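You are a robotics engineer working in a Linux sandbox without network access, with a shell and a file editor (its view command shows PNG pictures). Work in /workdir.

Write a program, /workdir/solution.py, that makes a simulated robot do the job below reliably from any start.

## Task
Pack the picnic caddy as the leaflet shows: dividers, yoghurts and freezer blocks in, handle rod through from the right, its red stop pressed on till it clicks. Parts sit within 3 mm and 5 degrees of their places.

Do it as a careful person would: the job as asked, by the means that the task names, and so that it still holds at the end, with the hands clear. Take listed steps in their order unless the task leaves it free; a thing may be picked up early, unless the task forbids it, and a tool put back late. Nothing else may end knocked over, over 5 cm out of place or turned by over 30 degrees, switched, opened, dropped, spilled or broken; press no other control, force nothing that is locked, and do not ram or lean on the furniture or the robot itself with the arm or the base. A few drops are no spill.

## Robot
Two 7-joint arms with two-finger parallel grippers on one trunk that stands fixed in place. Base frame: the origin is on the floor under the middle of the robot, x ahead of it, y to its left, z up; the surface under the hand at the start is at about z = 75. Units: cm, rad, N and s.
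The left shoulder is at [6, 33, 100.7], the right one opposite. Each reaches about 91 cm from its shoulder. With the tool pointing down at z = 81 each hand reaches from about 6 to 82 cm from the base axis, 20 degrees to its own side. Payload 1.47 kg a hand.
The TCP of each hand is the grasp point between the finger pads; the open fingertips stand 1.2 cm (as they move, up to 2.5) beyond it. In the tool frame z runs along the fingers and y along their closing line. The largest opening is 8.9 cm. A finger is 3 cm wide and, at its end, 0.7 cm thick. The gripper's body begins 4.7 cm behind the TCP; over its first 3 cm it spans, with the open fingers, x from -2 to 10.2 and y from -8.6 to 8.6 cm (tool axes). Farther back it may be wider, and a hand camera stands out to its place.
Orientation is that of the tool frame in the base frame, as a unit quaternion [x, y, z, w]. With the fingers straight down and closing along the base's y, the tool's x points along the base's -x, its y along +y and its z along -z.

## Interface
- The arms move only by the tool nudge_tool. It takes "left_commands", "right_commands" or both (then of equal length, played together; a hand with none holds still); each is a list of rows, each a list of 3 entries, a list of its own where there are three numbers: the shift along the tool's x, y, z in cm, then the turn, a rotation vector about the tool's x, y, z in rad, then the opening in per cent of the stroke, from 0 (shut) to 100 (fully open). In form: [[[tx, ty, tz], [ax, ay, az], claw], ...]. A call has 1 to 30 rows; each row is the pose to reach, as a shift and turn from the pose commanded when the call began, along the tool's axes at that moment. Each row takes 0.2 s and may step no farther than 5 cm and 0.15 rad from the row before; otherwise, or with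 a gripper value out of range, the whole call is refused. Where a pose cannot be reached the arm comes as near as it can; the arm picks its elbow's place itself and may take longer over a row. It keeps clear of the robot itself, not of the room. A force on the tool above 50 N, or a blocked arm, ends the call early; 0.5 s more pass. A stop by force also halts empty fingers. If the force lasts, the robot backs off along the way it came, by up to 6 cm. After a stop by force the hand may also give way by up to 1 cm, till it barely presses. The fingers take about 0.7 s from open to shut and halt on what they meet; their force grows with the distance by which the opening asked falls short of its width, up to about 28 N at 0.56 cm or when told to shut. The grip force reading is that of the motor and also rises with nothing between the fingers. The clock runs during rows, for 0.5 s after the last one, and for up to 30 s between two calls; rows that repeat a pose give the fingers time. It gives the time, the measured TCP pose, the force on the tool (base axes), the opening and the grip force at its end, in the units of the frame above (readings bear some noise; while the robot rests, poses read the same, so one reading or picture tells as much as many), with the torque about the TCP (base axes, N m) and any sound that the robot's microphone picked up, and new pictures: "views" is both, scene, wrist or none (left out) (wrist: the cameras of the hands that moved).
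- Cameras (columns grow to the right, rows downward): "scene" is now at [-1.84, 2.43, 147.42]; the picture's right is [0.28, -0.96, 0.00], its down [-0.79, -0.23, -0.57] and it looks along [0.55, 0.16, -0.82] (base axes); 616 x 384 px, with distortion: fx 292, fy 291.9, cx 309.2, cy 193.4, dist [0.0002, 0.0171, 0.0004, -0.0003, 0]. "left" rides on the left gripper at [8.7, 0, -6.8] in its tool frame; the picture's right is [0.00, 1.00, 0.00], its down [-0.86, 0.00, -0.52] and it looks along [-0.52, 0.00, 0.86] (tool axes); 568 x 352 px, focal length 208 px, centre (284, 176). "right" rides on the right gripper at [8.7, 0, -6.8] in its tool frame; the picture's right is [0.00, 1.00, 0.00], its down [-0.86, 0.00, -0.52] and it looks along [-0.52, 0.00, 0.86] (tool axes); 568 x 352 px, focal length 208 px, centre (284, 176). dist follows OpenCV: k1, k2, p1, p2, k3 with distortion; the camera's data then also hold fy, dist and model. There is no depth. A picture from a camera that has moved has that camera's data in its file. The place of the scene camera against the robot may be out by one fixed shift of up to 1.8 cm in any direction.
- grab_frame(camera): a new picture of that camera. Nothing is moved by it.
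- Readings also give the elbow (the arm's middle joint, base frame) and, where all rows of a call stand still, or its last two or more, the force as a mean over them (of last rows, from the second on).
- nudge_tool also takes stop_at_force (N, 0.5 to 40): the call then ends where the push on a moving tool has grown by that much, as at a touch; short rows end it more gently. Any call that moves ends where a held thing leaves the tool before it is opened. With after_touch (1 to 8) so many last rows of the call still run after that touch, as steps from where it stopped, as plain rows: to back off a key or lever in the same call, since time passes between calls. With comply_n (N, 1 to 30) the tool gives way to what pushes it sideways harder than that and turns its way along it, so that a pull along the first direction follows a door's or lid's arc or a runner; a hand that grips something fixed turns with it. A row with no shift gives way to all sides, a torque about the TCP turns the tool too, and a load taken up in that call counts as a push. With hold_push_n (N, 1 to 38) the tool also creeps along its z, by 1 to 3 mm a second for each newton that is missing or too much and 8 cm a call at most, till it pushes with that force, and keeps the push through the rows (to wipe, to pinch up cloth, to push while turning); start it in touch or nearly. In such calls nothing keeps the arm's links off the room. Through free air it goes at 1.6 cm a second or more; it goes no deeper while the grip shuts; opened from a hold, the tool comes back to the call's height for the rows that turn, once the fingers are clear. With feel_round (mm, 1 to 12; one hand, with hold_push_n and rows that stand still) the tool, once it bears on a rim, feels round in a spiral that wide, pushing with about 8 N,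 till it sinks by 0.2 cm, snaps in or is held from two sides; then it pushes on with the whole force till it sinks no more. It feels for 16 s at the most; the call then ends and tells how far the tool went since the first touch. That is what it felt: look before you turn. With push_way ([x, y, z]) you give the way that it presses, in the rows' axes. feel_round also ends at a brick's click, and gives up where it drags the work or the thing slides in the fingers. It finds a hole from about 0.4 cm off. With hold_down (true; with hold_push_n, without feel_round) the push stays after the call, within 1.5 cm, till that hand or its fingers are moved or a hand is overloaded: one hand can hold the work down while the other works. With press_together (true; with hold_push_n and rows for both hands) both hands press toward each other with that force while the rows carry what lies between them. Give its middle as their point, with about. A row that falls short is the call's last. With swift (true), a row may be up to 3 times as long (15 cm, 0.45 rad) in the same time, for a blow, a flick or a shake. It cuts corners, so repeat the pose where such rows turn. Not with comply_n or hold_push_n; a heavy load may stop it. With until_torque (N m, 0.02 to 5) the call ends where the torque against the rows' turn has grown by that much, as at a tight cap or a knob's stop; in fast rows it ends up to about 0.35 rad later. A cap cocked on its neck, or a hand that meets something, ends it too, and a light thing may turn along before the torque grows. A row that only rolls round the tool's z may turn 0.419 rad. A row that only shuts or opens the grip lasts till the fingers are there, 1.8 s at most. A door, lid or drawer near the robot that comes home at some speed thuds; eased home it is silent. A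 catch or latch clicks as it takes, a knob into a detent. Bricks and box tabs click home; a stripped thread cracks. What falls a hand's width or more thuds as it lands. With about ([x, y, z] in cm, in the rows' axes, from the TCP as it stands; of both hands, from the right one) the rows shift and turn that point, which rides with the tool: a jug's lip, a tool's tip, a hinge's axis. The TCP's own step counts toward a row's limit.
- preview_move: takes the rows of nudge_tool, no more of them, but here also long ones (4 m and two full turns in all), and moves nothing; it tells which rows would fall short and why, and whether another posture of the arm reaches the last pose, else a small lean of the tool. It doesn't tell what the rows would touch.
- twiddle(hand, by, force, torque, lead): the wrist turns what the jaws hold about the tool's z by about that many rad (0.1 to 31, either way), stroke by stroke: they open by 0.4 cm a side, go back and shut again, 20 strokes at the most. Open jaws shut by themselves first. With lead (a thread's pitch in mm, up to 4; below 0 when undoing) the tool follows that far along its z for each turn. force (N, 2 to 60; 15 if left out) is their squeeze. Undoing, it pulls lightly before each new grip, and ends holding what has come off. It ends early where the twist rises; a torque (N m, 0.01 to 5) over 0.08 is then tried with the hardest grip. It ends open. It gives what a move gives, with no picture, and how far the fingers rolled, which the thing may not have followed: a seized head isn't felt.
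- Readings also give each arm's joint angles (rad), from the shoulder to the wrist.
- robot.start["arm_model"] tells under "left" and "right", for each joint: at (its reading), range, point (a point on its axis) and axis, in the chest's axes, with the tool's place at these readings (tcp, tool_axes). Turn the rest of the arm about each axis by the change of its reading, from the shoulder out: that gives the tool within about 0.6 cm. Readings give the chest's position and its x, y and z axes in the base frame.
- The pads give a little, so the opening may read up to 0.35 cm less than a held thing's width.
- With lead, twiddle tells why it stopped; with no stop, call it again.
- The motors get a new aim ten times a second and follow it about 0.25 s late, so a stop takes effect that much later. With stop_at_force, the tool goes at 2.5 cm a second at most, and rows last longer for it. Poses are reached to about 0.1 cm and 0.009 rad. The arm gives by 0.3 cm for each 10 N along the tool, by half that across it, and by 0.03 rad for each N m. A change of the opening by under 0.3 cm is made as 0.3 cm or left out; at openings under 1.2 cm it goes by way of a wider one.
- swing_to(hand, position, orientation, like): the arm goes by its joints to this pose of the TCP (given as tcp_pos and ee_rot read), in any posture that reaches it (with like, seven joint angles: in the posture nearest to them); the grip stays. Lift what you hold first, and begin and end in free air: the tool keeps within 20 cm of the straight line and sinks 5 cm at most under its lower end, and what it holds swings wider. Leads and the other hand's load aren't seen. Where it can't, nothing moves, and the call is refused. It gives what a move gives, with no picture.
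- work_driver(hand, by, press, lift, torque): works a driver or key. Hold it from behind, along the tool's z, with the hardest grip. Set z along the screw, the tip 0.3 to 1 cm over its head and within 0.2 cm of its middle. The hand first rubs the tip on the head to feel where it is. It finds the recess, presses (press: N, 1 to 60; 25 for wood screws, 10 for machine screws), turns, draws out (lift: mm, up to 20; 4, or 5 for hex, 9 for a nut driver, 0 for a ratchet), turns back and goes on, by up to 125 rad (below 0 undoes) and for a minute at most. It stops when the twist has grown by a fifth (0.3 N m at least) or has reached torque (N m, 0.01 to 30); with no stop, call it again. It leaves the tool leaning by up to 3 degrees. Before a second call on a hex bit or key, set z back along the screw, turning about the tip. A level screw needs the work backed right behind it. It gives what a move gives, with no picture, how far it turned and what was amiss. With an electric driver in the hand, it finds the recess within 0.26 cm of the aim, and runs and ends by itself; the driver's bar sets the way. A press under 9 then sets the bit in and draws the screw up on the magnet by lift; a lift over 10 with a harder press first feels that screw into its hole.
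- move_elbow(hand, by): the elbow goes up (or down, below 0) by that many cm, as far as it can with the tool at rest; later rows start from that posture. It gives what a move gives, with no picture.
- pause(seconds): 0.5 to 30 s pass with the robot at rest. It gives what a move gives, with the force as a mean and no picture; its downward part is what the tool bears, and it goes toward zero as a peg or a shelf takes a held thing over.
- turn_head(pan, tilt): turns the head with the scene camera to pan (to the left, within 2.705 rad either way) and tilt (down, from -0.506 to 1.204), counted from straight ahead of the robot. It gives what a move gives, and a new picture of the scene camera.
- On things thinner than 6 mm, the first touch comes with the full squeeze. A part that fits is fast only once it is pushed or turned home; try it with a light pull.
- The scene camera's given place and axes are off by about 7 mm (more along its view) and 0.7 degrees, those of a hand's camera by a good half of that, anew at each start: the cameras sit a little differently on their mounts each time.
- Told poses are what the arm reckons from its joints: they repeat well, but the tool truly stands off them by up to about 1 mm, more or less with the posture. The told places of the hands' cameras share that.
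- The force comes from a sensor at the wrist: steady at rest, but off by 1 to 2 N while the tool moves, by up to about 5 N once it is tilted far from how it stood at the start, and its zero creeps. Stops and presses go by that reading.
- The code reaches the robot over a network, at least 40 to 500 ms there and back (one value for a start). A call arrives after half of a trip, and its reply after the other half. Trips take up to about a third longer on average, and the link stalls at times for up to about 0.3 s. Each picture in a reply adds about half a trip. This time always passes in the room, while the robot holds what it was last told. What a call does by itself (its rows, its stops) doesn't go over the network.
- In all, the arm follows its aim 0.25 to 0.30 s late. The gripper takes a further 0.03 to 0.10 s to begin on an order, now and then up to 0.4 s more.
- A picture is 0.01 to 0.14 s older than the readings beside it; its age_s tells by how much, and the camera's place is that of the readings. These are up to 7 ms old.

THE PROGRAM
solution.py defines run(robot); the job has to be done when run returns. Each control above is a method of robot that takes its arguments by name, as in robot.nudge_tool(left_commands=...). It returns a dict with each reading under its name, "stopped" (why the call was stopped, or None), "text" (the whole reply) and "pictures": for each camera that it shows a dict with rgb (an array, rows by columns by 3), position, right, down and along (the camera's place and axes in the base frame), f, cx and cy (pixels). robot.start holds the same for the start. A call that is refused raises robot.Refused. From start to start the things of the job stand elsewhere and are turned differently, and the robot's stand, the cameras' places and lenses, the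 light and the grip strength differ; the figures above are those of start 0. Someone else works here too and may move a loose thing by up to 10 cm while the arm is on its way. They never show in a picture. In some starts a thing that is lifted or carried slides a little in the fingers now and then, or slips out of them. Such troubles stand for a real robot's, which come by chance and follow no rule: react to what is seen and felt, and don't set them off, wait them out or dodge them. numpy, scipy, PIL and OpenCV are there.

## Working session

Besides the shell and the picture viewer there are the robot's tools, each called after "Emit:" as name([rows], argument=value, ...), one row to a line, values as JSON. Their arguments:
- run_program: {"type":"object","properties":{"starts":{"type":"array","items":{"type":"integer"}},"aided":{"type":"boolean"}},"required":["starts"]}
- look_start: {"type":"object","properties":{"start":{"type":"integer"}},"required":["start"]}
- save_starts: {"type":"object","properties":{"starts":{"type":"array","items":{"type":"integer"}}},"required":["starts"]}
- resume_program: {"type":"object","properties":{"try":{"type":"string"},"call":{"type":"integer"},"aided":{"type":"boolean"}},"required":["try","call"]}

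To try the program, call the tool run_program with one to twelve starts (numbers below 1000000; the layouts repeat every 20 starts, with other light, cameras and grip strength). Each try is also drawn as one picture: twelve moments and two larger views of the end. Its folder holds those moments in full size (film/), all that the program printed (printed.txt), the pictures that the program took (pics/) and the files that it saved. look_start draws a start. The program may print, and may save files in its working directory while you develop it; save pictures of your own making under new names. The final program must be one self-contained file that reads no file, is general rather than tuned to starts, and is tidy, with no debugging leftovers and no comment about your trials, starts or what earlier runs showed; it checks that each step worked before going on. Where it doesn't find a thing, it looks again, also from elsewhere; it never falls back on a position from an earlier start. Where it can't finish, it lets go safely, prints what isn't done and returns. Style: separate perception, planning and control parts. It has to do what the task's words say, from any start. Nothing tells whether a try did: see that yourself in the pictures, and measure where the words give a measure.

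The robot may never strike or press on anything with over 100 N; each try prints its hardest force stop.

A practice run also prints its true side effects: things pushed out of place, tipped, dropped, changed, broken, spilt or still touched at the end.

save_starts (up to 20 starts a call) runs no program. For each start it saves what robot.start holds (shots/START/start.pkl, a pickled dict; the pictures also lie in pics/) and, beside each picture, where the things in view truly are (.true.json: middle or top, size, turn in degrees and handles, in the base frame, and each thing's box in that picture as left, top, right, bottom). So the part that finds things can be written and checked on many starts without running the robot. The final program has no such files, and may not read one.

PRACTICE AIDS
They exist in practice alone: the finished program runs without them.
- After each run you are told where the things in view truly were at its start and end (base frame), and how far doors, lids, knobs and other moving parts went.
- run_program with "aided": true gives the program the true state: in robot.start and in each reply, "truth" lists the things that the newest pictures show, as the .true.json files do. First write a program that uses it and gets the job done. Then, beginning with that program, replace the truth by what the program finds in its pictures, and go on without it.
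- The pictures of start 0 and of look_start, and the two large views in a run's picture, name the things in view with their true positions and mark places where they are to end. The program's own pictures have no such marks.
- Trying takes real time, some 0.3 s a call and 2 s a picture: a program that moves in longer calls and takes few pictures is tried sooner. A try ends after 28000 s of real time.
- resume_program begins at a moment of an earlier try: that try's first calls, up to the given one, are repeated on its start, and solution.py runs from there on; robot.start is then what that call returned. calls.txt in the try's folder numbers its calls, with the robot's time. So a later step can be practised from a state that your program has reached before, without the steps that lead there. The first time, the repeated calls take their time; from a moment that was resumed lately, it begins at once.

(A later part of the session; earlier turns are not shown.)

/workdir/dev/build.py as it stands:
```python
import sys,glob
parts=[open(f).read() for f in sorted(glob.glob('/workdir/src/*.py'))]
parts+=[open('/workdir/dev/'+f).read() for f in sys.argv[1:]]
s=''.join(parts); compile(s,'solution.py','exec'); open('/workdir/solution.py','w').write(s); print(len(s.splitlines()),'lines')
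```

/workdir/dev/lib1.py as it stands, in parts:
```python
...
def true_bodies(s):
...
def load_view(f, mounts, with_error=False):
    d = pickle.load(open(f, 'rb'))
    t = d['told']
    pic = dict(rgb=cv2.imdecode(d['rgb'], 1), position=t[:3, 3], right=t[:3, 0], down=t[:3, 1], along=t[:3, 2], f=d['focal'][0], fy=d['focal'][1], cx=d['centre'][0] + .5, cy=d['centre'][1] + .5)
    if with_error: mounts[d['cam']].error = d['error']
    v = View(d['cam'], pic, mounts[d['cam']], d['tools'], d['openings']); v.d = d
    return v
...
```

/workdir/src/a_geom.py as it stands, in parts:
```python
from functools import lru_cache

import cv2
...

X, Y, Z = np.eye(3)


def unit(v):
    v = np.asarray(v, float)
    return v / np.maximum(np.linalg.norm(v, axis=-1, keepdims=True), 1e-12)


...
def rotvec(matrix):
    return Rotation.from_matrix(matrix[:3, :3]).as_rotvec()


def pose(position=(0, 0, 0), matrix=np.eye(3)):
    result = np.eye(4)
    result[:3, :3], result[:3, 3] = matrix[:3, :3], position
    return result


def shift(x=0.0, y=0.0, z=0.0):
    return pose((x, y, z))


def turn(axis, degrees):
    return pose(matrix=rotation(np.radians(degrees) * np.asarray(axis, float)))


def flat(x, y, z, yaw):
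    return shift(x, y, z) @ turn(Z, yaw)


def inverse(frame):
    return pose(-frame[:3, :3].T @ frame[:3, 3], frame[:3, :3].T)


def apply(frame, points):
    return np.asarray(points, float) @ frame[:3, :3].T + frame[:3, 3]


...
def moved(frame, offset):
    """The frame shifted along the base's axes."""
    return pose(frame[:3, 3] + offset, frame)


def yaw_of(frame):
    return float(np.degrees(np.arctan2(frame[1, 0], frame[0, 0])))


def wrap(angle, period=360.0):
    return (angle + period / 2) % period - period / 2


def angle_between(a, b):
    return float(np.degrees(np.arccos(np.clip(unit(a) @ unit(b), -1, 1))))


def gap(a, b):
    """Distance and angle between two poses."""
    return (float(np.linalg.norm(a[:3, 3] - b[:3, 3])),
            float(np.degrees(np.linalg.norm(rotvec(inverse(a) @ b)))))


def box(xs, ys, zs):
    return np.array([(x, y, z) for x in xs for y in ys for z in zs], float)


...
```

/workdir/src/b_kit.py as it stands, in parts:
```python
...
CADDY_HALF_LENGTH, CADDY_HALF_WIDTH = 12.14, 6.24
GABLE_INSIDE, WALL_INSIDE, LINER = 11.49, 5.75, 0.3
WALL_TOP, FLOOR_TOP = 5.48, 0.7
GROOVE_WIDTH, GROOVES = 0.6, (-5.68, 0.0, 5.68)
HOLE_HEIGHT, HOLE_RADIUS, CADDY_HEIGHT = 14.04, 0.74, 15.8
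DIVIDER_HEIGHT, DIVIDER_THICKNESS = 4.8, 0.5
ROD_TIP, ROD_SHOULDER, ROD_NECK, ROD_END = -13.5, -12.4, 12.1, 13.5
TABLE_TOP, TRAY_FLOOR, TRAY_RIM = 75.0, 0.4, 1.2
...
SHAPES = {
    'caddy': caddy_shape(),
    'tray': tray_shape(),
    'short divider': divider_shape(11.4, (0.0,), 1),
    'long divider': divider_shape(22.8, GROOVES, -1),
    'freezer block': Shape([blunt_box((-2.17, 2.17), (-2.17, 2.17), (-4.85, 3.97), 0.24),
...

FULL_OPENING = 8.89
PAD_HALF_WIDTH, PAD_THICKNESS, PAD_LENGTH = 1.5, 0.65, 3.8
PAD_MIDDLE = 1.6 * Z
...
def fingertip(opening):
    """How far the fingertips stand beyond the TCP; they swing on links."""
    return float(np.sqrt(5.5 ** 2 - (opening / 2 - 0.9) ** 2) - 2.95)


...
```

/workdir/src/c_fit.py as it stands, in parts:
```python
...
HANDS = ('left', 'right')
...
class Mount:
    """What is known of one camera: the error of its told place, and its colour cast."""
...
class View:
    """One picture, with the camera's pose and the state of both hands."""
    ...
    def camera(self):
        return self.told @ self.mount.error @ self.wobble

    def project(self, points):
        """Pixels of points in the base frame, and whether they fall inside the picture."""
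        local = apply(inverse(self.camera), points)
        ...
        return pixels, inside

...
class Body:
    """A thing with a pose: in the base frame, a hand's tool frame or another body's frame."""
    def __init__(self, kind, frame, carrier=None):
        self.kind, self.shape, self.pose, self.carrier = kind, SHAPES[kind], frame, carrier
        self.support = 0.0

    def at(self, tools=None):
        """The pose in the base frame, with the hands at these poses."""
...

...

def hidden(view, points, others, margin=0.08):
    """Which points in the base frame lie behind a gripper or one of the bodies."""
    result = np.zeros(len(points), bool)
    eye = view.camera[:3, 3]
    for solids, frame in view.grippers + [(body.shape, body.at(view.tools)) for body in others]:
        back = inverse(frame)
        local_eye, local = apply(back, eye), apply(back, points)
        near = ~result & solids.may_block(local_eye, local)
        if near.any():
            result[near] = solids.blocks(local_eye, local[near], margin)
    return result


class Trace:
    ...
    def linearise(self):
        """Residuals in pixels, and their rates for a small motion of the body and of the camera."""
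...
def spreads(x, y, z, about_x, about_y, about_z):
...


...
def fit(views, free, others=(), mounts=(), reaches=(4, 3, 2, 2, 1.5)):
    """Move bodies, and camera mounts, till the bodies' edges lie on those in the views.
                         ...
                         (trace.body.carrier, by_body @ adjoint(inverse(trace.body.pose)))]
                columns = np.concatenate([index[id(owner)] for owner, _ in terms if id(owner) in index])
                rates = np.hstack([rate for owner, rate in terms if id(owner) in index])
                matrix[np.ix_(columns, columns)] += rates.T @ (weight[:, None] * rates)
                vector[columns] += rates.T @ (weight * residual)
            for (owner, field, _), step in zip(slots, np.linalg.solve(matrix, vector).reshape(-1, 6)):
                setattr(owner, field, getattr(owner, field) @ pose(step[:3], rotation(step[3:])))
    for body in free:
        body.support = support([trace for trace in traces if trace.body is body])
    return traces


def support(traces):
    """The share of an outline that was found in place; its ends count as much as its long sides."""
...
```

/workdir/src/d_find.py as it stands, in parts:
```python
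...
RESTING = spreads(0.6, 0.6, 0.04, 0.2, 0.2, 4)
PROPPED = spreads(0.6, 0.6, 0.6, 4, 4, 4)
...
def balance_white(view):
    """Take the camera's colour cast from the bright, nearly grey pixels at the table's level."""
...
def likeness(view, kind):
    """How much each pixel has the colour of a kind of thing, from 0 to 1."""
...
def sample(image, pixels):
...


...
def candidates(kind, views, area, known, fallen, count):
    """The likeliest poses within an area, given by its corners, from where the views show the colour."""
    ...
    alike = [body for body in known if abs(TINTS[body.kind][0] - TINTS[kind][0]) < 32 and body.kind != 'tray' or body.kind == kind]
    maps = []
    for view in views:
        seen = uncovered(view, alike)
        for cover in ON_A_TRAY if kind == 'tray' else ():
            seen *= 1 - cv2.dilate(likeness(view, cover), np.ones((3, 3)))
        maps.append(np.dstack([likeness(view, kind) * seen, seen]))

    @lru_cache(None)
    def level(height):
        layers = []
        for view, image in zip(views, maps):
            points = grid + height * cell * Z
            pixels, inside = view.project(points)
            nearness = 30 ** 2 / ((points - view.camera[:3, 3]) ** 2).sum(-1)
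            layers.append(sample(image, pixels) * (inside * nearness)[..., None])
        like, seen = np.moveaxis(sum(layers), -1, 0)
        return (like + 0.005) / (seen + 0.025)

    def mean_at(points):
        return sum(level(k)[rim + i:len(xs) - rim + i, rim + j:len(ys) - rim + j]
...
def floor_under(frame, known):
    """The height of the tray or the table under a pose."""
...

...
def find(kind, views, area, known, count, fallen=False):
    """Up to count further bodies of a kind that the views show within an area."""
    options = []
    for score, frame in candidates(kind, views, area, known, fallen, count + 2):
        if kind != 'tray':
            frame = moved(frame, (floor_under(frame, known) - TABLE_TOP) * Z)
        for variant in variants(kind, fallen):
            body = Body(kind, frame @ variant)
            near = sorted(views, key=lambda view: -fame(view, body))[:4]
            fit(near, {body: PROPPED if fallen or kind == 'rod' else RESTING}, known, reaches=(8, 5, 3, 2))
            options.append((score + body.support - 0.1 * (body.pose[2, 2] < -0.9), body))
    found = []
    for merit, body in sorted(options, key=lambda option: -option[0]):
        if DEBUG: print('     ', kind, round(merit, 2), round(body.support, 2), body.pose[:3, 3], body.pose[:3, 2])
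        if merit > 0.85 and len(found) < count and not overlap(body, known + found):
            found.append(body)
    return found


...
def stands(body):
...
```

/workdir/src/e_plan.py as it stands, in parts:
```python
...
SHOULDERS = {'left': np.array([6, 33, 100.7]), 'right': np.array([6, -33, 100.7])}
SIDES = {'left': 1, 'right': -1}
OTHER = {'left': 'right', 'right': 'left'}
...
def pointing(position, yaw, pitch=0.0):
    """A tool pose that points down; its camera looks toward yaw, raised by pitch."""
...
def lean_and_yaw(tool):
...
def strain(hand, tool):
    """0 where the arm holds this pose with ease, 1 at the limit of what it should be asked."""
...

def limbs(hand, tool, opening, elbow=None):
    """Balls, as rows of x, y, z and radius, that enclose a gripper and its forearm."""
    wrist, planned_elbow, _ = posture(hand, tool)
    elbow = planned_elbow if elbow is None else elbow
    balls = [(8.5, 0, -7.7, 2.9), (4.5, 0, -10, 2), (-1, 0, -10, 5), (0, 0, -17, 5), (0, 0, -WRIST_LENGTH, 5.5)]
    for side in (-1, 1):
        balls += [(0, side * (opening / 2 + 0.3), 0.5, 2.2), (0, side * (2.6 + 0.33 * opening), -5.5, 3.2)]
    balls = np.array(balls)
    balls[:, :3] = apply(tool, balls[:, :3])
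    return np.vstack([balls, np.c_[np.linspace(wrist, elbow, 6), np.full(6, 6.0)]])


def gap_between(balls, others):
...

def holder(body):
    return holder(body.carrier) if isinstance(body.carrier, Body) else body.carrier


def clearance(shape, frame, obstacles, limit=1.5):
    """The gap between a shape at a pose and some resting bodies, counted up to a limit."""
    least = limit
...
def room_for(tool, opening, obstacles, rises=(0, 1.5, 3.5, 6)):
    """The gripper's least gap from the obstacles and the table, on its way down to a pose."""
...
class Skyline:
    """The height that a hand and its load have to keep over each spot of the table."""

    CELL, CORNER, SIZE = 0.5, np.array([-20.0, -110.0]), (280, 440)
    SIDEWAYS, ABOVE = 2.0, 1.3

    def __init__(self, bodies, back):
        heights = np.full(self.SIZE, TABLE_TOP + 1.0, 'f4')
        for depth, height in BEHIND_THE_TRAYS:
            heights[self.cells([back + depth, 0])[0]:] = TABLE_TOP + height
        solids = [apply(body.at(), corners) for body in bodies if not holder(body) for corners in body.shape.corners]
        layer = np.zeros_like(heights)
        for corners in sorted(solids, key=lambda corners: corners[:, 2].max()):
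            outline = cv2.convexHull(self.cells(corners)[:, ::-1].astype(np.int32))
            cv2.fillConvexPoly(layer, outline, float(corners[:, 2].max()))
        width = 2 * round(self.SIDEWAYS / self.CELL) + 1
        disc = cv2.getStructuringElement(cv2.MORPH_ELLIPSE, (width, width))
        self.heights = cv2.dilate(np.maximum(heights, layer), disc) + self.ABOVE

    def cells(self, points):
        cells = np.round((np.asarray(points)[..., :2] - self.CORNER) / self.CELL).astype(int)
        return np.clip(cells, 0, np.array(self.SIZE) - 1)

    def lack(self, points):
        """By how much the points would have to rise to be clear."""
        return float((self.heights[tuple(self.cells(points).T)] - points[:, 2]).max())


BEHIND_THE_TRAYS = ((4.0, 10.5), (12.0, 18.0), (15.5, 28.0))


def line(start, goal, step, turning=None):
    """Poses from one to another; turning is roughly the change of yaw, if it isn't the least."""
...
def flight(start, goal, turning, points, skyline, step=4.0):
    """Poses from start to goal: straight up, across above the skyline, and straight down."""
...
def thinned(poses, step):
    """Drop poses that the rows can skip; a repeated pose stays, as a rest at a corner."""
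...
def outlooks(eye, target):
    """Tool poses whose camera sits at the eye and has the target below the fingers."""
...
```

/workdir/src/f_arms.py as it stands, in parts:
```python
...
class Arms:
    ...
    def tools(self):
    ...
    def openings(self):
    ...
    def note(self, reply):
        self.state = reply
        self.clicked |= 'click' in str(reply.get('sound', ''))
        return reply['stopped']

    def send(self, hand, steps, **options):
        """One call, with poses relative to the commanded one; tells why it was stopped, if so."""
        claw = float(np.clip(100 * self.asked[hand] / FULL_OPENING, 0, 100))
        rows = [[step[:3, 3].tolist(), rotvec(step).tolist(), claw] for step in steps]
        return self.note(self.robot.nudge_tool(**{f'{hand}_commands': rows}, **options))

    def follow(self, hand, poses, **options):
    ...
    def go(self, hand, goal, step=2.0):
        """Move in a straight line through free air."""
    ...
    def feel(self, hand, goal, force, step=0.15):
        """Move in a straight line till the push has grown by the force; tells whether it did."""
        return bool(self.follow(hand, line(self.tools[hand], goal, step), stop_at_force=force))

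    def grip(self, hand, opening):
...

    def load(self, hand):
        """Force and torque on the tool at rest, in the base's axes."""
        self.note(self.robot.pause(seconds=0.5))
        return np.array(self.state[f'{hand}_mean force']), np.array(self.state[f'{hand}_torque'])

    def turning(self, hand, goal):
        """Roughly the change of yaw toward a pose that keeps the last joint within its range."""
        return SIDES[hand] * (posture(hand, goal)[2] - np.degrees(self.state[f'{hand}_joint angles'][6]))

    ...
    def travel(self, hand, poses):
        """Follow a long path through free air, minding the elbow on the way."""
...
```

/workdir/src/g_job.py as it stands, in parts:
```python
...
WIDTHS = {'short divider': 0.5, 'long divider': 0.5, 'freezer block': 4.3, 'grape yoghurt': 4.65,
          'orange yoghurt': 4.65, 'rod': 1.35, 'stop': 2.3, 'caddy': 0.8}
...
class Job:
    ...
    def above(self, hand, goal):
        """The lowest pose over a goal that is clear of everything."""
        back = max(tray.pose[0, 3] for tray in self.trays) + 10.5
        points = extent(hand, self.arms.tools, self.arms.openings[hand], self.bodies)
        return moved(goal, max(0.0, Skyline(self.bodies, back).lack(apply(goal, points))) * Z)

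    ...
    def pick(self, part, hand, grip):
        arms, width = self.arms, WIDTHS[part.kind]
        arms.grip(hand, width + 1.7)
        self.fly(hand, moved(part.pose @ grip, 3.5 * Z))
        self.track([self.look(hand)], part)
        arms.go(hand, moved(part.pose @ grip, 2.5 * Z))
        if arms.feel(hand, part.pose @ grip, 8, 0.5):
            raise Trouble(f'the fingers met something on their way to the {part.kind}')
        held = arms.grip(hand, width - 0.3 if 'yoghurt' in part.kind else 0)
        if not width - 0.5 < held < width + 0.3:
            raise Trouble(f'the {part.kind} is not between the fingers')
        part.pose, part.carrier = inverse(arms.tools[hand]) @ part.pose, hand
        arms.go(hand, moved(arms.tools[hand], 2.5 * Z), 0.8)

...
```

```bash
cd /workdir && cut -c1-170 runs/007_start14/printed.txt | tail -50; echo -----; cut -c1-170 runs/009_start14/printed.txt | tail -52
```

```text
short divider [35.696 45.345 77.811] -87.2 0.87
short divider [36.399 30.153 77.787] -87.4 0.94
short divider [30.678 44.775 77.79 ] -87.2 0.93
long divider [40.867 37.785 77.815] -87.4 0.97
rod [25.655 37.055 77.001] -87.4 0.99
grape yoghurt [ 38.218 -12.751  80.295] -92.2 0.9
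grape yoghurt [ 37.985 -20.328  80.3  ] -92.0 0.95
grape yoghurt [ 37.741 -27.929  80.288] -92.0 0.94
freezer block [ 37.5   -35.485  80.185] -91.6 0.95
orange yoghurt [ 29.092 -12.506  80.319] -92.0 0.92
orange yoghurt [ 28.816 -20.066  80.311] -92.5 0.89
orange yoghurt [ 28.613 -27.654  80.315] -91.3 0.9
freezer block [ 28.339 -35.203  80.194] -91.9 0.93
stop [30.996 29.931 76.291] -86.4 0.91
22 39.5
choose short divider left 0.0 0.3 [35.7 45.3 77.8] -87 -180
  align short divider [ 0.   -0.04  1.57] [0.03 0.05 1.57] 0.96 0.98
  align short divider [ 0.03 -0.03 -0.05] [0.07 0.03 0.05] 0.99 0.98
 free (array([ 0.08,  0.17, -0.25]), array([-0.03,  0.01,  0.  ]))
 down True 0.08 (array([-0.14,  0.53,  0.42]), array([-0.07,  0.01,  0.  ]))
  at [-0.16 -0.    0.17] [ 0.03  0.46 -0.15]
44 82.5
choose short divider left 0.0 1.5 [36.4 30.2 77.8] -87 -180
  align short divider [0.59 0.21 1.44] [0.6  0.23 1.49] 0.98 0.98
  align short divider [-0.01 -0.2  -0.02] [0.03 0.2  0.03] 0.99 0.99
  align short divider [-0.03  0.   -0.03] [0.06 0.01 0.05] 0.99 0.99
 free (array([ 0.03,  0.27, -0.09]), array([-0.04, -0.02,  0.01]))
 down True 0.11 (array([0.  , 0.51, 0.84]), array([-0.05,  0.07,  0.  ]))
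  at [-0.17  0.01  0.17] [ 0.01  0.51 -0.18]
69 119.2
choose short divider left 0.19 0.31 [30.7 44.8 77.8] -87 -180
  align short divider [-0.07  0.11  1.67] [0.12 0.12 1.68] 0.99 0.98
  align short divider [-0.03  0.08  0.02] [0.07 0.08 0.02] 0.99 0.99
  align short divider [ 0.08 -0.    0.03] [0.12 0.01 0.04] 0.99 0.99
  align short divider [-0.06  0.04  0.01] [0.11 0.05 0.03] 0.99 0.99
  align short divider [ 0.01 -0.06 -0.01] [0.03 0.07 0.03] 0.99 0.99
 free (array([-0.17,  0.22, -0.05]), array([-0.02, -0.02,  0.  ]))
 down True 0.1 (array([-0.18,  0.56,  0.49]), array([-0.06, -0.03,  0.01]))
  at [-0.22  0.08  0.2 ] [-0.19  0.9  -0.01]
101 163.6
choose long divider left 0.0 1.09 [40.9 37.8 77.8] 93 90
False
  align long divider [ 0.03  0.01 -0.02] [0.04 0.04 0.07] 0.91 1.0
False (array([-0.16,  0.13, -0.15]), array([-0.02, -0.03,  0.  ]))
  align long divider [-0.01  0.09 -0.06] [0.02 0.22 0.11] 0.9 1.0
  align long divider [-0.04 -0.    0.01] [0.05 0.07 0.05] 0.94 1.0
  align long divider [0.   0.   0.04] [0.01 0.06 0.08] 0.91 1.0
 free (array([-0.11,  0.26, -0.25]), array([-0.02, -0.02,  0.01]))
 down True 0.13 (array([-0.01,  0.27,  0.22]), array([-0.05,  0.  ,  0.01]))
  at [-0.    0.02  0.08] [ 0.27 -0.09 -0.24]
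-----
  align rod [ 1.86  0.07 -0.02] [1.88 0.15 0.11] 0.9 0.97
  align rod [ 0.03 -0.02  0.  ] [0.05 0.09 0.13] 0.96 0.97
  align rod [-0.04  0.01 -0.06] [0.05 0.01 0.08] 0.92 0.98
   new key stopped in row 18 (left hand) the force on the tool changed by as much as was asked; the commanded pose now lies on the row's line, as far along as the tool go
 hole 2 True (array([-0.1 ,  0.95,  0.19]), array([-0.1 , -0.01,  0.  ]))
[[-0.001 -0.001  1.     0.191]
 [-0.002  1.     0.001  0.001]
 [-1.    -0.002 -0.001 13.979]
 [ 0.     0.     0.     1.   ]] 0.9436201780415431
73 619.2
  align stop [-1.57 -0.05  0.03] [1.59 0.06 0.05] 0.89 0.97
  align stop [-0.06  0.04  0.01] [0.11 0.05 0.06] 1.0 0.97
   new key stopped in row 14 (right hand) the force on the tool changed by as much as was asked; the commanded pose now lies on the row's line, as far along as the tool g
 back True [ 0.049  0.032 -0.002] (array([-0.14, -0.03,  0.3 ]), array([-0.07, -0.05,  0.  ]))
  align stop [-1.02  0.07  0.01] [1.08 0.08 0.05] 1.0 0.94
  align stop [-0.02  0.02 -0.03] [0.02 0.03 0.03] 0.91 1.0
 press [-14.46  -0.02  13.95] [-0.8 -0.1  0.3] [-0.22, 0.28, 0.23] False
 press [-14.24  -0.06  13.9 ] [-1.  -0.   0.2] [-0.31, 0.2, 0.26] False
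 press [-13.91  -0.05  13.94] [-1.1 -0.1  0.3] [-0.28, 0.32, 0.25] False
 press [-13.56  -0.01  13.95] [-1.1 -0.2  0.3] [-0.28, 0.26, 0.29] False
 press [-13.37  -0.04  13.97] [-3.3 -0.1  0. ] [-0.26, -1.85, 0.34] False
 press [-13.23  -0.01  14.  ] [-6.4 -0.4 -0.1] [-0.69, -4.73, 1.07] False
 press [-13.14   0.04  14.01] [-10.8  -1.4   1.4] [-0.78, -5.83, 1.33] False
 press [-13.08   0.13  14.02] [-14.8  -2.1   1.2] [-0.94, -6.71, 1.54] False
 press [-12.83   0.15  14.01] [-14.9  -0.7   0.5] [-1.04, -7.15, 1.71] False
 press [-12.59   0.15  14.01] [-16.8  -0.8   0.5] [-1.12, -8.1, 1.93] False
 press [-12.42   0.2   14.  ] [-19.7  -1.2   0.5] [-1.14, -10.88, 2.55] False
 press [-12.29   0.19  14.  ] [-22.9  -0.9   0.1] [-1.97, -13.86, 3.64] False
 press [-12.12   0.22  14.02] [-25.8  -1.5   0.2] [-1.5, -16.47, 4.1] False
 press [-11.97   0.26  14.05] [-28.7  -1.   -0.3] [-1.45, -19.01, 4.65] False
clock: 700.9
left_tcp_pos: [40.24, 21.7, 89.71]
left_ee_rot: [0.646, 0.651, -0.28, 0.284]
left_wrist_force: [-0.6, 28.4, -0.5]
left_mean force: [-0.73, 28.71, -0.34]
left_torque: [0.13, -0.02, -0.08]
left_opening: 2.26
left_grip_force: 27.6
left_joint angles: [0.112, -0.185, -0.22, 2.592, 0.927, 1.065, 0.864]
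left_elbow: [5.78, 34.19, 130.39]
right_tcp_pos: [39.8, -8.57, 90.03]
right_ee_rot: [-0.699, 0.715, -0.002, -0.004]
right_wrist_force: [-1.4, -19.2, 4.8]
right_mean force: [-1.45, -19.01, 4.65]
right_torque: [-0.17, -0.03, 0.01]
right_opening: 0.0
right_grip_force: 22.9
right_joint angles: [-0.284, -0.133, 0.895, 2.334, 0.124, 0.902, 2.122]
right_elbow: [6.59, -28.89, 130.18]
chest position: [-0.01, 0.02, 100.71]
chest axes: [[1.0, 0.0, 0.0001], [0.0, 1.0, -0.0002], [-0.0001, 0.0002, 1.0]]
head pan, tilt: [0.049, 1.037]
```

```bash
cd /workdir && mkdir -p old && cp -r src old/src_v1 && cp dev/hooks.py old/hooks_v1.py && python - <<'EOF'
import re
def sub(f, a, b, n=1):
    s=open(f).read(); assert s.count(a)>=1, (f,a); open(f,'w').write(s.replace(a,b) if n==0 else s.replace(a,b,n))
sub('src/a_geom.py','from functools import lru_cache\n','from collections import namedtuple\nfrom functools import lru_cache, partial\n')
sub('src/a_geom.py','''X, Y, Z = np.eye(3)
''','''X, Y, Z = np.eye(3)


class Trouble(Exception):
    """A step did not work out."""
''')
sub('src/d_find.py',"        if DEBUG: print('     ', kind, round(merit, 2), round(body.support, 2), body.pose[:3, 3], body.pose[:3, 2])\n",'')
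sub('src/c_fit.py','''        self.support = 0.0
''','''        self.support, self.shown = 0.0, False
''')
sub('src/c_fit.py','''        body.support = support([trace for trace in traces if trace.body is body])
''','''        own = [trace for trace in traces if trace.body is body]
        body.support, body.shown = support(own), sum(trace.outline.sum() for trace in own) > 20
''')
sub('src/c_fit.py','''def hidden(view''','''def holder(body):
    """The hand that carries a body, if any."""
    return holder(body.carrier) if isinstance(body.carrier, Body) else body.carrier


def hidden(view''')
sub('src/e_plan.py','''def holder(body):
    return holder(body.carrier) if isinstance(body.carrier, Body) else body.carrier


''','')
sub('src/b_kit.py','''FULL_OPENING = 8.89
''','''WIDTHS = {'caddy': 0.8, 'short divider': 0.5, 'long divider': 0.5, 'freezer block': 4.34,
          'grape yoghurt': 4.55, 'orange yoghurt': 4.65, 'rod': 1.35, 'stop': 2.3}
COUNTS = {'freezer block': 2, 'grape yoghurt': 3, 'orange yoghurt': 3, 'long divider': 1, 'short divider': 3,
          'rod': 1, 'stop': 1}


def cell(kind, column, row):
    return shift(5.68 * (column - 2.5), 2.84 * row, FLOOR_TOP - SHAPES[kind].low[2])


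def rod_place(tip):
    """The rod's pose in line with the holes, with its tip at this x."""
    return shift(tip - ROD_TIP, 0, HOLE_HEIGHT) @ turn(Y, 90)


def stop_place(short):
    """The stop's pose in line with the threaded rod, this far short of home."""
    return shift(ROD_SHOULDER + 0.04 - 0.9 - short, 0, HOLE_HEIGHT - 0.065) @ turn(Y, -90)


BACK, FRONT = 1, -1
DIVIDERS = ([('short divider', flat(x, 0, FLOOR_TOP + DIVIDER_HEIGHT / 2, 90)) for x in GROOVES]
            + [('long divider', shift(z=FLOOR_TOP + DIVIDER_HEIGHT / 2))])
ITEMS = [(kind, cell(kind, column, row)) for kind, row, columns in (
    ('freezer block', BACK, (2,)), ('freezer block', FRONT, (3,)),
    ('grape yoghurt', BACK, (1, 3, 4)), ('orange yoghurt', FRONT, (1, 2, 4))) for column in columns]
ROD_HOME, STOP_HOME = rod_place(CADDY_HALF_LENGTH - ROD_NECK + ROD_TIP), stop_place(0)

FULL_OPENING = 8.89
''')
sub('src/b_kit.py','''


@lru_cache(None)
def gripper_shape''','''

@lru_cache(None)
def gripper_shape''')
EOF
cat > src/d_table.py <<'EOF'


# ======================================================================================
# Perception: the state of the table
# ======================================================================================

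REACHABLE = ((22, -70), (72, 70))
HELD = spreads(0.6, 0.12, 0.6, 0.8, 8, 0.8)
SEATED = spreads(0.04, 0.04, 0.02, 0.2, 0.2, 0.3)
LEAST_SUPPORT = 0.5


def label_score(views, frame, bodies):
    """How much the front wall of a caddy at this pose looks like the label; 0.2 where it isn't seen."""
    points = apply(frame, box(np.linspace(-3.5, 3.5, 8), (-CADDY_HALF_WIDTH - 0.1,), np.linspace(2.3, 3.8, 4)))
    total, weight = 0.2 * 0.05, 0.05
    for view in views:
        pixels, inside = view.project(points)
        toward = view.camera[:3, 3] - points
        area = np.maximum(0, unit(toward) @ -frame[:3, 1] - 0.15) * 30 ** 2 / (toward ** 2).sum(1)
        area *= inside & ~hidden(view, points, bodies)
        total += np.mean(area * sample(likeness(view, 'label'), pixels[None])[0])
        weight += np.mean(area)
    return total / weight


def misfit(kind, frame, place):
    """How far a pose is off a part's place, in units of the 3 mm and 5 degrees that are allowed."""
    offset = inverse(place) @ frame
    angle = angle_between(offset[:3, 2], Z)
    if 'divider' in kind or kind == 'freezer block':
        angle = np.hypot(angle, wrap(yaw_of(offset), 180 if 'divider' in kind else 90))
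    return float(max(np.linalg.norm(offset[:3, 3]) / 0.3, angle / 5))


class Table:
    """What the pictures have shown of the two trays, the caddy and the parts."""

    def __init__(self):
        self.mounts = {hand: Mount(spreads(0.4, 0.4, 0.5, 0.6, 0.6, 0.6)) for hand in HANDS}
        self.mounts['scene'] = Mount(spreads(1.2, 1.2, 1.2, 0.8, 0.8, 0.8))
        self.trays, self.caddy, self.parts = [], None, []
        self.clues = []

    @property
    def bodies(self):
        return [*self.trays, *filter(None, [self.caddy]), *self.parts]

    @property
    def frame(self):
        """On the table midway between the trays, with x toward the right one and y to the back."""
        left, right = (tray.pose[:3, 3] for tray in self.trays)
        return flat(*(left + right)[:2] / 2, TABLE_TOP, np.degrees(np.arctan2(*(right - left)[1::-1])))

    @property
    def half_gap(self):
        return gap(*(tray.pose for tray in self.trays))[0] / 2 - SHAPES['tray'].high[0]

    def area(self, beyond, front, back):
        """Corners of the area that reaches so far beyond the trays' inner edges, and around their middles."""
        half = self.half_gap + beyond
        corners = apply(self.frame, box((-half, half), (-front, back), (0,)))[:, :2]
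        return corners.min(0), corners.max(0)

    def obstacles(self, *apart_from):
        return [body for body in self.bodies if body not in apart_from and not holder(body)]

    def of_kind(self, kind):
        return [part for part in self.parts if part.kind == kind]

    def missing(self):
        return [kind for kind, count in COUNTS.items() if len(self.of_kind(kind)) < count]

    def held_by(self, hand):
        return next((body for body in self.bodies if body.carrier == hand), None)

    def seated(self, kind, place, limit):
        """The part of a kind that sits at a place in the caddy, within a limit of misfit."""
        return next((part for part in self.of_kind(kind)
                     if part.carrier is self.caddy and misfit(kind, part.pose, place) < limit), None)

    def spare(self, kind):
        """The parts of a kind that are neither held nor in one of their places."""
        placed = [self.seated(kind, place, 4) for other, place in DIVIDERS + ITEMS if other == kind]
        return [part for part in self.of_kind(kind) if part not in placed and not holder(part)]

    def rest(self, part, frame):
        """Note that a part rests at a pose in the base frame; in the caddy it moves with that."""
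        local = inverse(self.caddy.pose) @ frame
        inside = (np.abs(local[:2, 3]) < [ROD_END + 2 if local[2, 3] > 12 else CADDY_HALF_LENGTH, CADDY_HALF_WIDTH]).all()
        part.pose, part.carrier = (local, self.caddy) if inside else (frame, None)

    def forget(self, part, tools):
        self.parts.remove(part)
        self.clues.append(part.at(tools)[:3, 3])

    def sketch(self, views):
        """Roughly place the trays, and the caddy between them."""
        frames = [frame for _, frame in candidates('tray', views, REACHABLE, [], False, 6)]
        frames = frames[:1] + [frame for frame in frames if gap(frame, frames[0])[0] > 40][:1]
        if len(frames) < 2:
            raise Trouble('the two trays were not found')
        self.trays = [Body('tray', pose(frame[:3, 3], frame @ turn(Z, 180 * (frame[1, 0] > 0))))
                      for frame in sorted(frames, key=lambda frame: -frame[1, 3])]
        self.caddy = Body('caddy', self.spot_caddy(views))

    def spot_caddy(self, views):
        others = [part for part in self.parts if part.carrier is not self.caddy]
        found = candidates('caddy', views, self.area(0, 8, 17), others, False, 1)
        if not found:
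            raise Trouble('the caddy was not found')
        return found[0][1]

    def calibrate(self, views, scene):
        """From views all round: find everything, and with it how each camera sits on its mount."""
        mounts = [self.mounts[hand] for hand in HANDS]
        self.parts = []
        self.sketch(views + [scene])
        fit(views, {body: RESTING for body in self.bodies}, [], mounts, (12, 8, 6, 4, 3, 2))
        self.add_missing(views)
        fit(views, {body: play(body) for body in self.obstacles(*self.trays)}, self.trays, mounts, (4, 3, 2, 1.5))
        if self.caddy.support < LEAST_SUPPORT:
            raise Trouble('the caddy was not seen clearly')
        fit([scene], {body: SEATED for body in self.bodies}, [], [scene.mount], (12, 8, 5, 3, 2))
        self.caddy.pose = max((self.caddy.pose, self.caddy.pose @ turn(Z, 180)),
                              key=lambda frame: label_score(views + [scene], frame, self.bodies))

    def add_missing(self, views, fallen=False):
        for kind in self.missing():
            count = COUNTS[kind] - len(self.of_kind(kind))
            for part in find(kind, views, self.area(37, 13, 17), self.bodies, count, fallen):
                self.parts.append(part)
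                self.rest(part, self.squared(part))

    def squared(self, part):
        """The pose of a standing yoghurt or block, with the yaw that is nearest to the trays'."""
        if part.kind not in dict(ITEMS) or not stands(part):
            return part.pose
        off = yaw_of(part.pose) - yaw_of(self.trays[1].pose)
        return part.pose @ turn(Z, wrap(off, 90) - off if part.kind == 'freezer block' else -off)

    def confirm(self, views, *bodies):
        """Follow bodies that are about where they were thought to be; gives those that aren't."""
        free = {body: play(body) for body in bodies}
        if self.caddy in bodies:
            free = {**{part: SEATED for part in self.parts if part.carrier is self.caddy}, **free}
        before = {body: body.pose for body in free}
        fit(views, free, self.bodies, reaches=(8, 5, 3, 2, 1.5))
        astray = [body for body in bodies if body.support < LEAST_SUPPORT]
        for body in free:
            if body in astray or body not in bodies:
                body.pose = before[body]
        return astray

    def track(self, views, *bodies):
        for body in self.confirm(views, *bodies):
            raise Trouble(f'the {body.kind} is not where it was')

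    def review(self, views):
        """Check all that the views show: follow the caddy wherever it went, forget parts that are gone."""
        if self.confirm(views, self.caddy) and self.caddy.shown:
            frame = self.spot_caddy(views)
            self.caddy.pose = min((frame, frame @ turn(Z, 180)), key=lambda option: gap(option, self.caddy.pose)[1])
            self.confirm(views, self.caddy)
        resting = [part for part in self.parts if not holder(part)]
        for part in self.confirm(views, *resting):
            if part.shown:
                self.forget(part, None)


def play(body):
    """How far a body may be from where it is thought to be."""
    if body.carrier in HANDS:
        return HELD
    return RESTING if stands(body) else PROPPED
EOF
cat > dev/c10.py <<'EOF'
exec(open('/workdir/dev/lib1.py').read())
for s in map(int, sys.argv[1:]):
    T=Table(); M=T.mounts; V=[load_view(f,M) for f in sorted(glob.glob(f'/workdir/runs/011_start{s}/v*.pkl'))]; B=true_bodies(s)
    t0=time.time()
    for v in V[:3]: balance_white(v)
    T.sketch(V[:3]); a=[round(min(gap(b.pose,t.pose)[0] for t in B if t.kind==b.kind),1) for b in T.bodies]
    T.calibrate(V[3:11],V[11])
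    c=[b for b in B if b.kind=='caddy'][0]
    print(s,round(time.time()-t0,1),a,T.missing(),'caddy',np.round(gap(c.pose,T.caddy.pose),2),'label',np.round([label_score(V[3:],T.caddy.pose@turn(Z,a),T.bodies) for a in (0,180)],2),'frame',round(yaw_of(T.frame),1),round(T.half_gap,1),
      'err',round(max(min(gap(b.pose,t.pose)[0] for t in B if t.kind==b.kind) for b in T.parts),2),'scene sup',np.array([b.support for b in T.bodies]))
EOF
mv src/g_job.py old/g_job_draft.py; (python dev/c10.py 0 2 4 6 7 10 & python dev/c10.py 11 13 15 16 18 19; wait)
```

```text
11 14.9 [0.8, 0.2, 0.6] [] caddy [0.07 0.2 ] label [0.62 0.2 ] frame -90.0 18.5 err 1.03 scene sup [0.66 0.97 0.94 0.9  0.92 0.96 0.9  0.94 0.99 0.96 0.94 0.65 0.75 0.92 0.92 0.9  1.  ]
13 15.5 [0.8, 1.0, 1.0] [] caddy [0.07 0.18] label [0.64 0.2 ] frame -90.0 15.9 err 0.5 scene sup [0.91 0.91 0.94 0.94 0.98 0.93 0.9  0.9  0.99 0.98 1.   0.63 0.97 0.9  0.96 0.99 1.  ]
15 15.0 [1.2, 0.5, 0.4] [] caddy [0.07 0.55] label [0.58 0.2 ] frame -89.5 16.8 err 0.15 scene sup [0.92 0.97 0.91 0.92 0.94 0.94 0.96 0.96 0.96 0.97 1.   0.88 0.99 0.95 0.9  0.9  1.  ]
16 16.4 [1.0, 0.9, 1.5] [] caddy [0.09 0.09] label [0.2 0.1] frame -89.2 16.6 err 0.12 scene sup [0.5  0.92 0.99 0.97 0.91 0.96 0.91 0.9  1.   0.99 0.96 0.47 0.97 0.97 0.91 0.94 1.  ]
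18 14.9 [0.5, 0.4, 0.2] [] caddy [0.02 0.2 ] label [0.8 0.2] frame -90.7 17.1 err 1.27 scene sup [0.95 0.85 0.97 0.92 0.95 0.97 0.93 0.87 0.97 0.99 0.99 0.62 0.99 0.93 0.69 0.93 1.  ]
19 15.2 [0.4, 0.3, 0.5] [] caddy [0.02 0.22] label [0.58 0.17] frame -90.5 18.6 err 0.19 scene sup [0.94 0.92 0.98 0.91 0.92 0.95 0.9  0.88 0.97 0.95 0.98 0.83 0.98 0.9  0.96 0.99 1.  ]
0 15.9 [0.6, 0.3, 0.8] [] caddy [0.03 0.17] label [0.81 0.03] frame -90.9 17.0 err 0.65 scene sup [0.96 0.97 0.93 0.94 0.91 0.96 0.96 0.97 0.99 0.97 0.99 0.54 0.96 0.93 0.2  0.93 1.  ]
2 15.4 [1.0, 0.4, 0.7] [] caddy [0.1  0.31] label [0.59 0.2 ] frame -89.5 17.3 err 0.94 scene sup [0.77 0.94 0.95 0.93 0.94 0.98 0.96 1.   0.97 0.95 1.   0.85 0.98 0.93 0.74 0.94 1.  ]
4 15.1 [0.6, 0.9, 0.8] [] caddy [0.08 0.15] label [0.93 0.02] frame -89.4 18.5 err 1.01 scene sup [0.84 0.96 0.97 0.86 0.92 0.98 0.92 0.97 0.93 1.   1.   0.82 0.96 0.89 0.78 0.97 1.  ]
6 15.8 [0.9, 0.4, 0.6] [] caddy [0.07 0.37] label [0.81 0.2 ] frame -89.3 16.7 err 0.16 scene sup [0.95 0.95 0.87 0.9  0.87 0.94 0.97 0.91 0.99 0.95 0.97 0.62 1.   0.91 0.96 0.99 1.  ]
7 15.2 [0.9, 1.1, 0.9] [] caddy [0.08 0.32] label [0.63 0.2 ] frame -90.2 15.5 err 0.16 scene sup [0.94 0.96 0.83 0.9  0.84 0.96 0.98 0.98 0.96 1.   1.   0.68 1.   1.   0.93 0.95 1.  ]
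10 15.1 [1.5, 0.9, 1.5] [] caddy [0.06 0.14] label [0.83 0.03] frame -89.6 17.9 err 0.17 scene sup [0.91 0.88 0.96 0.85 0.97 0.97 0.99 0.98 0.99 0.99 0.99 0.77 0.97 0.99 0.96 0.91 0.99]
```

```bash
cd /workdir && python - <<'EOF'
def sub(f, a, b, n=1):
    s=open(f).read(); assert s.count(a)>=1, (f,a); open(f,'w').write(s.replace(a,b) if n==0 else s.replace(a,b,n))
f='src/e_plan.py'
sub(f,'''    SIDEWAYS, ABOVE = 2.0, 1.3

    def __init__(self, bodies, back):
        heights = np.full(self.SIZE, TABLE_TOP + 1.0, 'f4')
        for depth, height in BEHIND_THE_TRAYS:
            heights[self.cells([back + depth, 0])[0]:] = TABLE_TOP + height
        solids = [apply(body.at(), corners) for body in bodies if not holder(body) for corners in body.shape.corners]
''','''    SIDEWAYS, ABOVE = 2.0, 1.3
    # Room for the tallest part anywhere, then for taller things from so far behind the trays' middles on.
    ANYWHERE, BEHIND = 10.3, ((22.5, 18.0), (26.0, 28.0))

    def __init__(self, table):
        heights = np.full(self.SIZE, TABLE_TOP + self.ANYWHERE, 'f4')
        for depth, height in self.BEHIND:
            heights[self.cells(table.frame[:2, 3] + [depth, 0])[0]:] = TABLE_TOP + height
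        solids = [apply(body.at(), corners) for body in table.obstacles() for corners in body.shape.corners]
''')
sub(f,'''BEHIND_THE_TRAYS = ((4.0, 10.5), (12.0, 18.0), (15.5, 28.0))


''','')
sub(f,'''def limbs(hand''','''def bearing(hand, spot):
    return float(np.degrees(np.arctan2(*(np.asarray(spot) - SHOULDERS[hand])[1::-1])))


def within_reach(hand, tool):
    """The pose, drawn in toward the shoulder as far as the arm needs."""
    inward = unit((SHOULDERS[hand] - tool[:3, 3]) * [1, 1, 0])
    options = [moved(tool, way * inward) for way in range(0, 40, 2)]
    return next((option for option in options if strain(hand, option) < 0.75), tool)


def limbs(hand''')
f='src/f_arms.py'
sub(f,'''class Trouble(Exception):
    """A step did not work out."""


''','')
sub(f,'''        self.clicked |= 'click' in str(reply.get('sound', ''))
''','''        self.clicked |= any(word in str(reply.get('heard')) for word in ('snap', 'click'))
''')
sub(f,'''    def send(self, hand, steps, **options):
        """One call, with poses relative to the commanded one; tells why it was stopped, if so."""
        claw = float(np.clip(100 * self.asked[hand] / FULL_OPENING, 0, 100))
        rows = [[step[:3, 3].tolist(), rotvec(step).tolist(), claw] for step in steps]
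        return self.note(self.robot.nudge_tool(**{f'{hand}_commands': rows}, **options))
''','''    def rows(self, hand, steps):
        claw = float(np.clip(100 * self.asked[hand] / FULL_OPENING, 0, 100))
        return {f'{hand}_commands': [[step[:3, 3].tolist(), rotvec(step).tolist(), claw] for step in steps]}

    def send(self, hand, steps, **options):
        """One call, with poses relative to the commanded one; tells why it was stopped, if so."""
        return self.note(self.robot.nudge_tool(**self.rows(hand, steps), **options))

    def advance_both(self, way):
        """Shift both hands by this much along their own x axes, away from their cameras."""
        steps = [shift(x=-part) for part in np.linspace(0, way, 4 + int(abs(way) / 0.3))[1:]]
        return self.note(self.robot.nudge_tool(**self.rows('left', steps), **self.rows('right', steps)))
''')
sub(f,'''        return bool(self.follow(hand, line(self.tools[hand], goal, step), stop_at_force=force))
''','''        held = self.holds(hand)
        stopped = self.follow(hand, line(self.tools[hand], goal, step), stop_at_force=force)
        if held and not self.holds(hand) or stopped and 'force' not in stopped:
            raise Trouble(f'the {hand} hand was stopped ({stopped})')
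        return bool(stopped)

    def holds(self, hand):
        return self.openings[hand] - self.asked[hand] > 0.12
''')
sub(f,'''    def load(self, hand):
        """Force and torque on the tool at rest, in the base's axes."""
        self.note(self.robot.pause(seconds=0.5))
        return np.array(self.state[f'{hand}_mean force']), np.array(self.state[f'{hand}_torque'])
''','''    def force(self, hand):
        return np.array(self.state[f'{hand}_wrist_force'], float)
''')
EOF
cat > src/e_ways.py <<'EOF'


# ======================================================================================
# Planning: grips
# ======================================================================================

Way = namedtuple('Way', 'hand part grip opening')
TOO_HARD = 4.0
LEAST_OPENING = 1.25


def grips(kind):
    """Tool poses in the frame of a standing part that take it from above, each with a cost."""
    reach = fingertip(WIDTHS[kind])
    if 'divider' in kind:
        return [(0, pointing((x, 0, DIVIDER_HEIGHT / 2 - 1.9 + reach), yaw))
                for x in ((0,) if kind == 'short divider' else (-2.84, 2.84)) for yaw in (0, 180)]
    if kind == 'freezer block':
        return [(cost, pointing((0, 0, height + reach), yaw))
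                for cost, height in ((0, 2.0), (0.3, 2.7)) for yaw in range(0, 360, 90)]
    return [(cost, pointing((0, 0, height + reach), yaw))
            for cost, height in ((0, 3.2), (0.4, 3.8)) for yaw in range(0, 360, 15)]


def rod_grip(along, yaw):
    return turn(Y, -90) @ pointing((along, 0, fingertip(WIDTHS['rod']) - 1.2), yaw)


STOP_GRIP = pointing((0.74, 0, 2.4), 0, -45)


def release_opening(kind):
    return max(LEAST_OPENING, WIDTHS[kind] + 0.5)


def effort(hand, tool, rise):
    """The cost of reaching a pose and the one that far above it."""
    most = max(strain(hand, tool), strain(hand, moved(tool, rise * Z)))
    return most + TOO_HARD * (most > 1)


def tightness(room):
    return 2 * max(0.0, 0.6 - room) + 2 * TOO_HARD * (room < 0.05)


def approach(table, part, grip):
    """The cost of the room round a grip, and the opening to come down with."""
    options = []
    for cost, margin in ((0, 1.7), (0.3, 1.0), (0.6, 0.6)):
        opening = max(LEAST_OPENING, WIDTHS[part.kind] + margin)
        options.append((cost + tightness(room_for(part.at() @ grip, opening, table.obstacles(part))), opening))
        if options[-1][0] < cost + 0.3:
            break
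    return min(options)


def delivery_effort(table, hand, end):
    """The cost of reaching a pose at the caddy; it is best seen with the camera over the caddy's middle."""
    outward = unit((end[:3, 3] - table.caddy.pose[:3, 3]) * [1, 1, 0]) @ end[:3, 0]
    return effort(hand, end, 12) + 0.1 * (1 + outward)


def plan_pick(table, parts, targets):
    """The cost of the best way to take one of the parts to one of the target poses, and that way."""
    options = []
    for hand in HANDS:
        for cost, grip in grips(parts[0].kind):
            picks = [effort(hand, part.at() @ grip, 10) for part in parts]
            for target in targets:
                delivery = cost + delivery_effort(table, hand, target @ grip)
                options += [(delivery + pick, hand, part, grip, target) for pick, part in zip(picks, parts)]
    best = (np.inf, None)
    for cost, hand, part, grip, target in sorted(options, key=lambda option: option[0])[:150]:
        if cost < best[0]:
            cost += tightness(room_for(target @ grip, release_opening(part.kind), table.obstacles(part)))
        if cost < best[0]:
            more, opening = approach(table, part, grip)
            if cost + more < best[0]:
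                best = (cost + more, Way(hand, part, grip, opening))
    return best


def equivalents(kind, place):
    """The poses in which a part is put in its place."""
    return [place @ turn(Z, yaw) for yaw in ((0, 180) if 'divider' in kind else (0,))]


def halfway_spots(table, part):
    """Poses for a standing part on the bare table between the trays, where both hands reach it."""
    span = table.half_gap - 4
    spots = [table.frame @ shift(x, y, -part.shape.low[2]) for y in (-8, -3, 2) for x in np.linspace(-span, span, 7)]
    return [spot for spot in spots if clearance(part.shape, spot, table.obstacles(part), 3.0) > 2.2
            and all(min(effort(hand, spot @ grip, 10) for _, grip in grips(part.kind)) < 0.8 for hand in HANDS)]


def square_place(table):
    """Where the caddy is best worked on: label to the robot, clear of the trays, and near where it is."""
    here = (inverse(table.frame) @ table.caddy.pose)[:2, 3]
    slack = max(0.0, table.half_gap - CADDY_HALF_LENGTH - 2.5)
    way = np.array([np.clip(here[0], -slack, slack), here[1] - 3.5 * (here[1] > 7)]) - here
    return table.frame @ shift(*(here + way * min(1, 4.3 / max(np.linalg.norm(way), 1e-6))))


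def plan_turn(table, goal, lift):
    """The best way to carry the caddy by a wall to a pose, and its poses on the way."""
    caddy, obstacles = table.caddy, table.obstacles(table.caddy, *table.trays)
    here, there = (inverse(table.frame) @ frame for frame in (caddy.pose, goal))
    least = wrap(yaw_of(there) - yaw_of(here))
    options = []
    for sweep in (least, least - np.sign(least) * 360):
        pivot = np.array([0, min(there[1, 3], 6.0)]) if abs(sweep) > 25 else there[:2, 3]
        stations = np.vstack([np.linspace([*here[:2, 3], 0], [*pivot, 0], 5),
                              np.linspace([*pivot, 0], [*pivot, sweep], 2 + int(abs(sweep) / 5)),
                              np.linspace([*pivot, sweep], [*there[:2, 3], sweep], 5)])
        poses = [table.frame @ flat(x, y, lift, yaw_of(here) + yaw) for x, y, yaw in stations]
        cost = abs(sweep) / 360 + tightness(min(clearance(caddy.shape, frame, obstacles) for frame in poses[::2]))
        for hand in HANDS:
            for wall in (FRONT, BACK):
                for yaw in (0, 180):
                    grip = pointing((0, wall * (CADDY_HALF_WIDTH - WIDTHS['caddy'] / 2), WALL_TOP - 0.3), yaw)
                    options.append((cost + max(effort(hand, frame @ grip, 12) for frame in poses[::2]),
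                                    Way(hand, caddy, grip, 3.0), poses))
    return min(options, key=lambda option: option[0])
EOF
cat > src/g_pilot.py <<'EOF'


# ======================================================================================
# Control: moving over the table, looking and handling
# ======================================================================================

class Pilot(Arms):
    """Moves the hands and what they hold over the table, and keeps the table's state up to date."""

    def __init__(self, robot, table):
        super().__init__(robot)
        self.table = table

    def view(self, camera, pictures):
        return View(camera, pictures[camera], self.table.mounts[camera], self.tools, self.openings)

    def look(self, *cameras):
        return [self.view(camera, self.robot.grab_frame(camera=camera)['pictures']) for camera in cameras]

    def extent(self, hand):
        return extent(hand, self.tools, self.openings[hand], self.table.bodies)

    def above(self, hand, goal):
        """The lowest pose over a goal that is clear of everything."""
        return moved(goal, max(0.0, Skyline(self.table).lack(apply(goal, self.extent(hand)))) * Z)

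    def crowded(self, hand, poses):
        """Whether a path would bring the arm too near the other one."""
        gaps = [gap_between(limbs(hand, frame, self.openings[hand]), self.limbs(OTHER[hand]))
                for frame in [self.tools[hand], *poses]]
        return min(gaps) < min(0.5, gaps[0] - 0.3)

    def fly(self, hand, goal, make_way=True):
        """Go to a pose over the top of everything; the other hand makes way if it is free."""
        poses = flight(self.tools[hand], goal, self.turning(hand, goal), self.extent(hand), Skyline(self.table))
        if make_way and self.crowded(hand, poses) and not self.table.held_by(OTHER[hand]):
            self.park(OTHER[hand], False)
        if self.crowded(hand, poses):
            raise Trouble('the arms are in each other\'s way')
        self.travel(hand, poses)
        self.check_hold(hand)

    def park(self, hand, make_way=True):
        tray = self.table.trays[HANDS.index(hand)].pose[:3, 3]
        spot = np.array([np.clip(tray[0], 40, 48), tray[1] + SIDES[hand] * 8, TABLE_TOP + 29])
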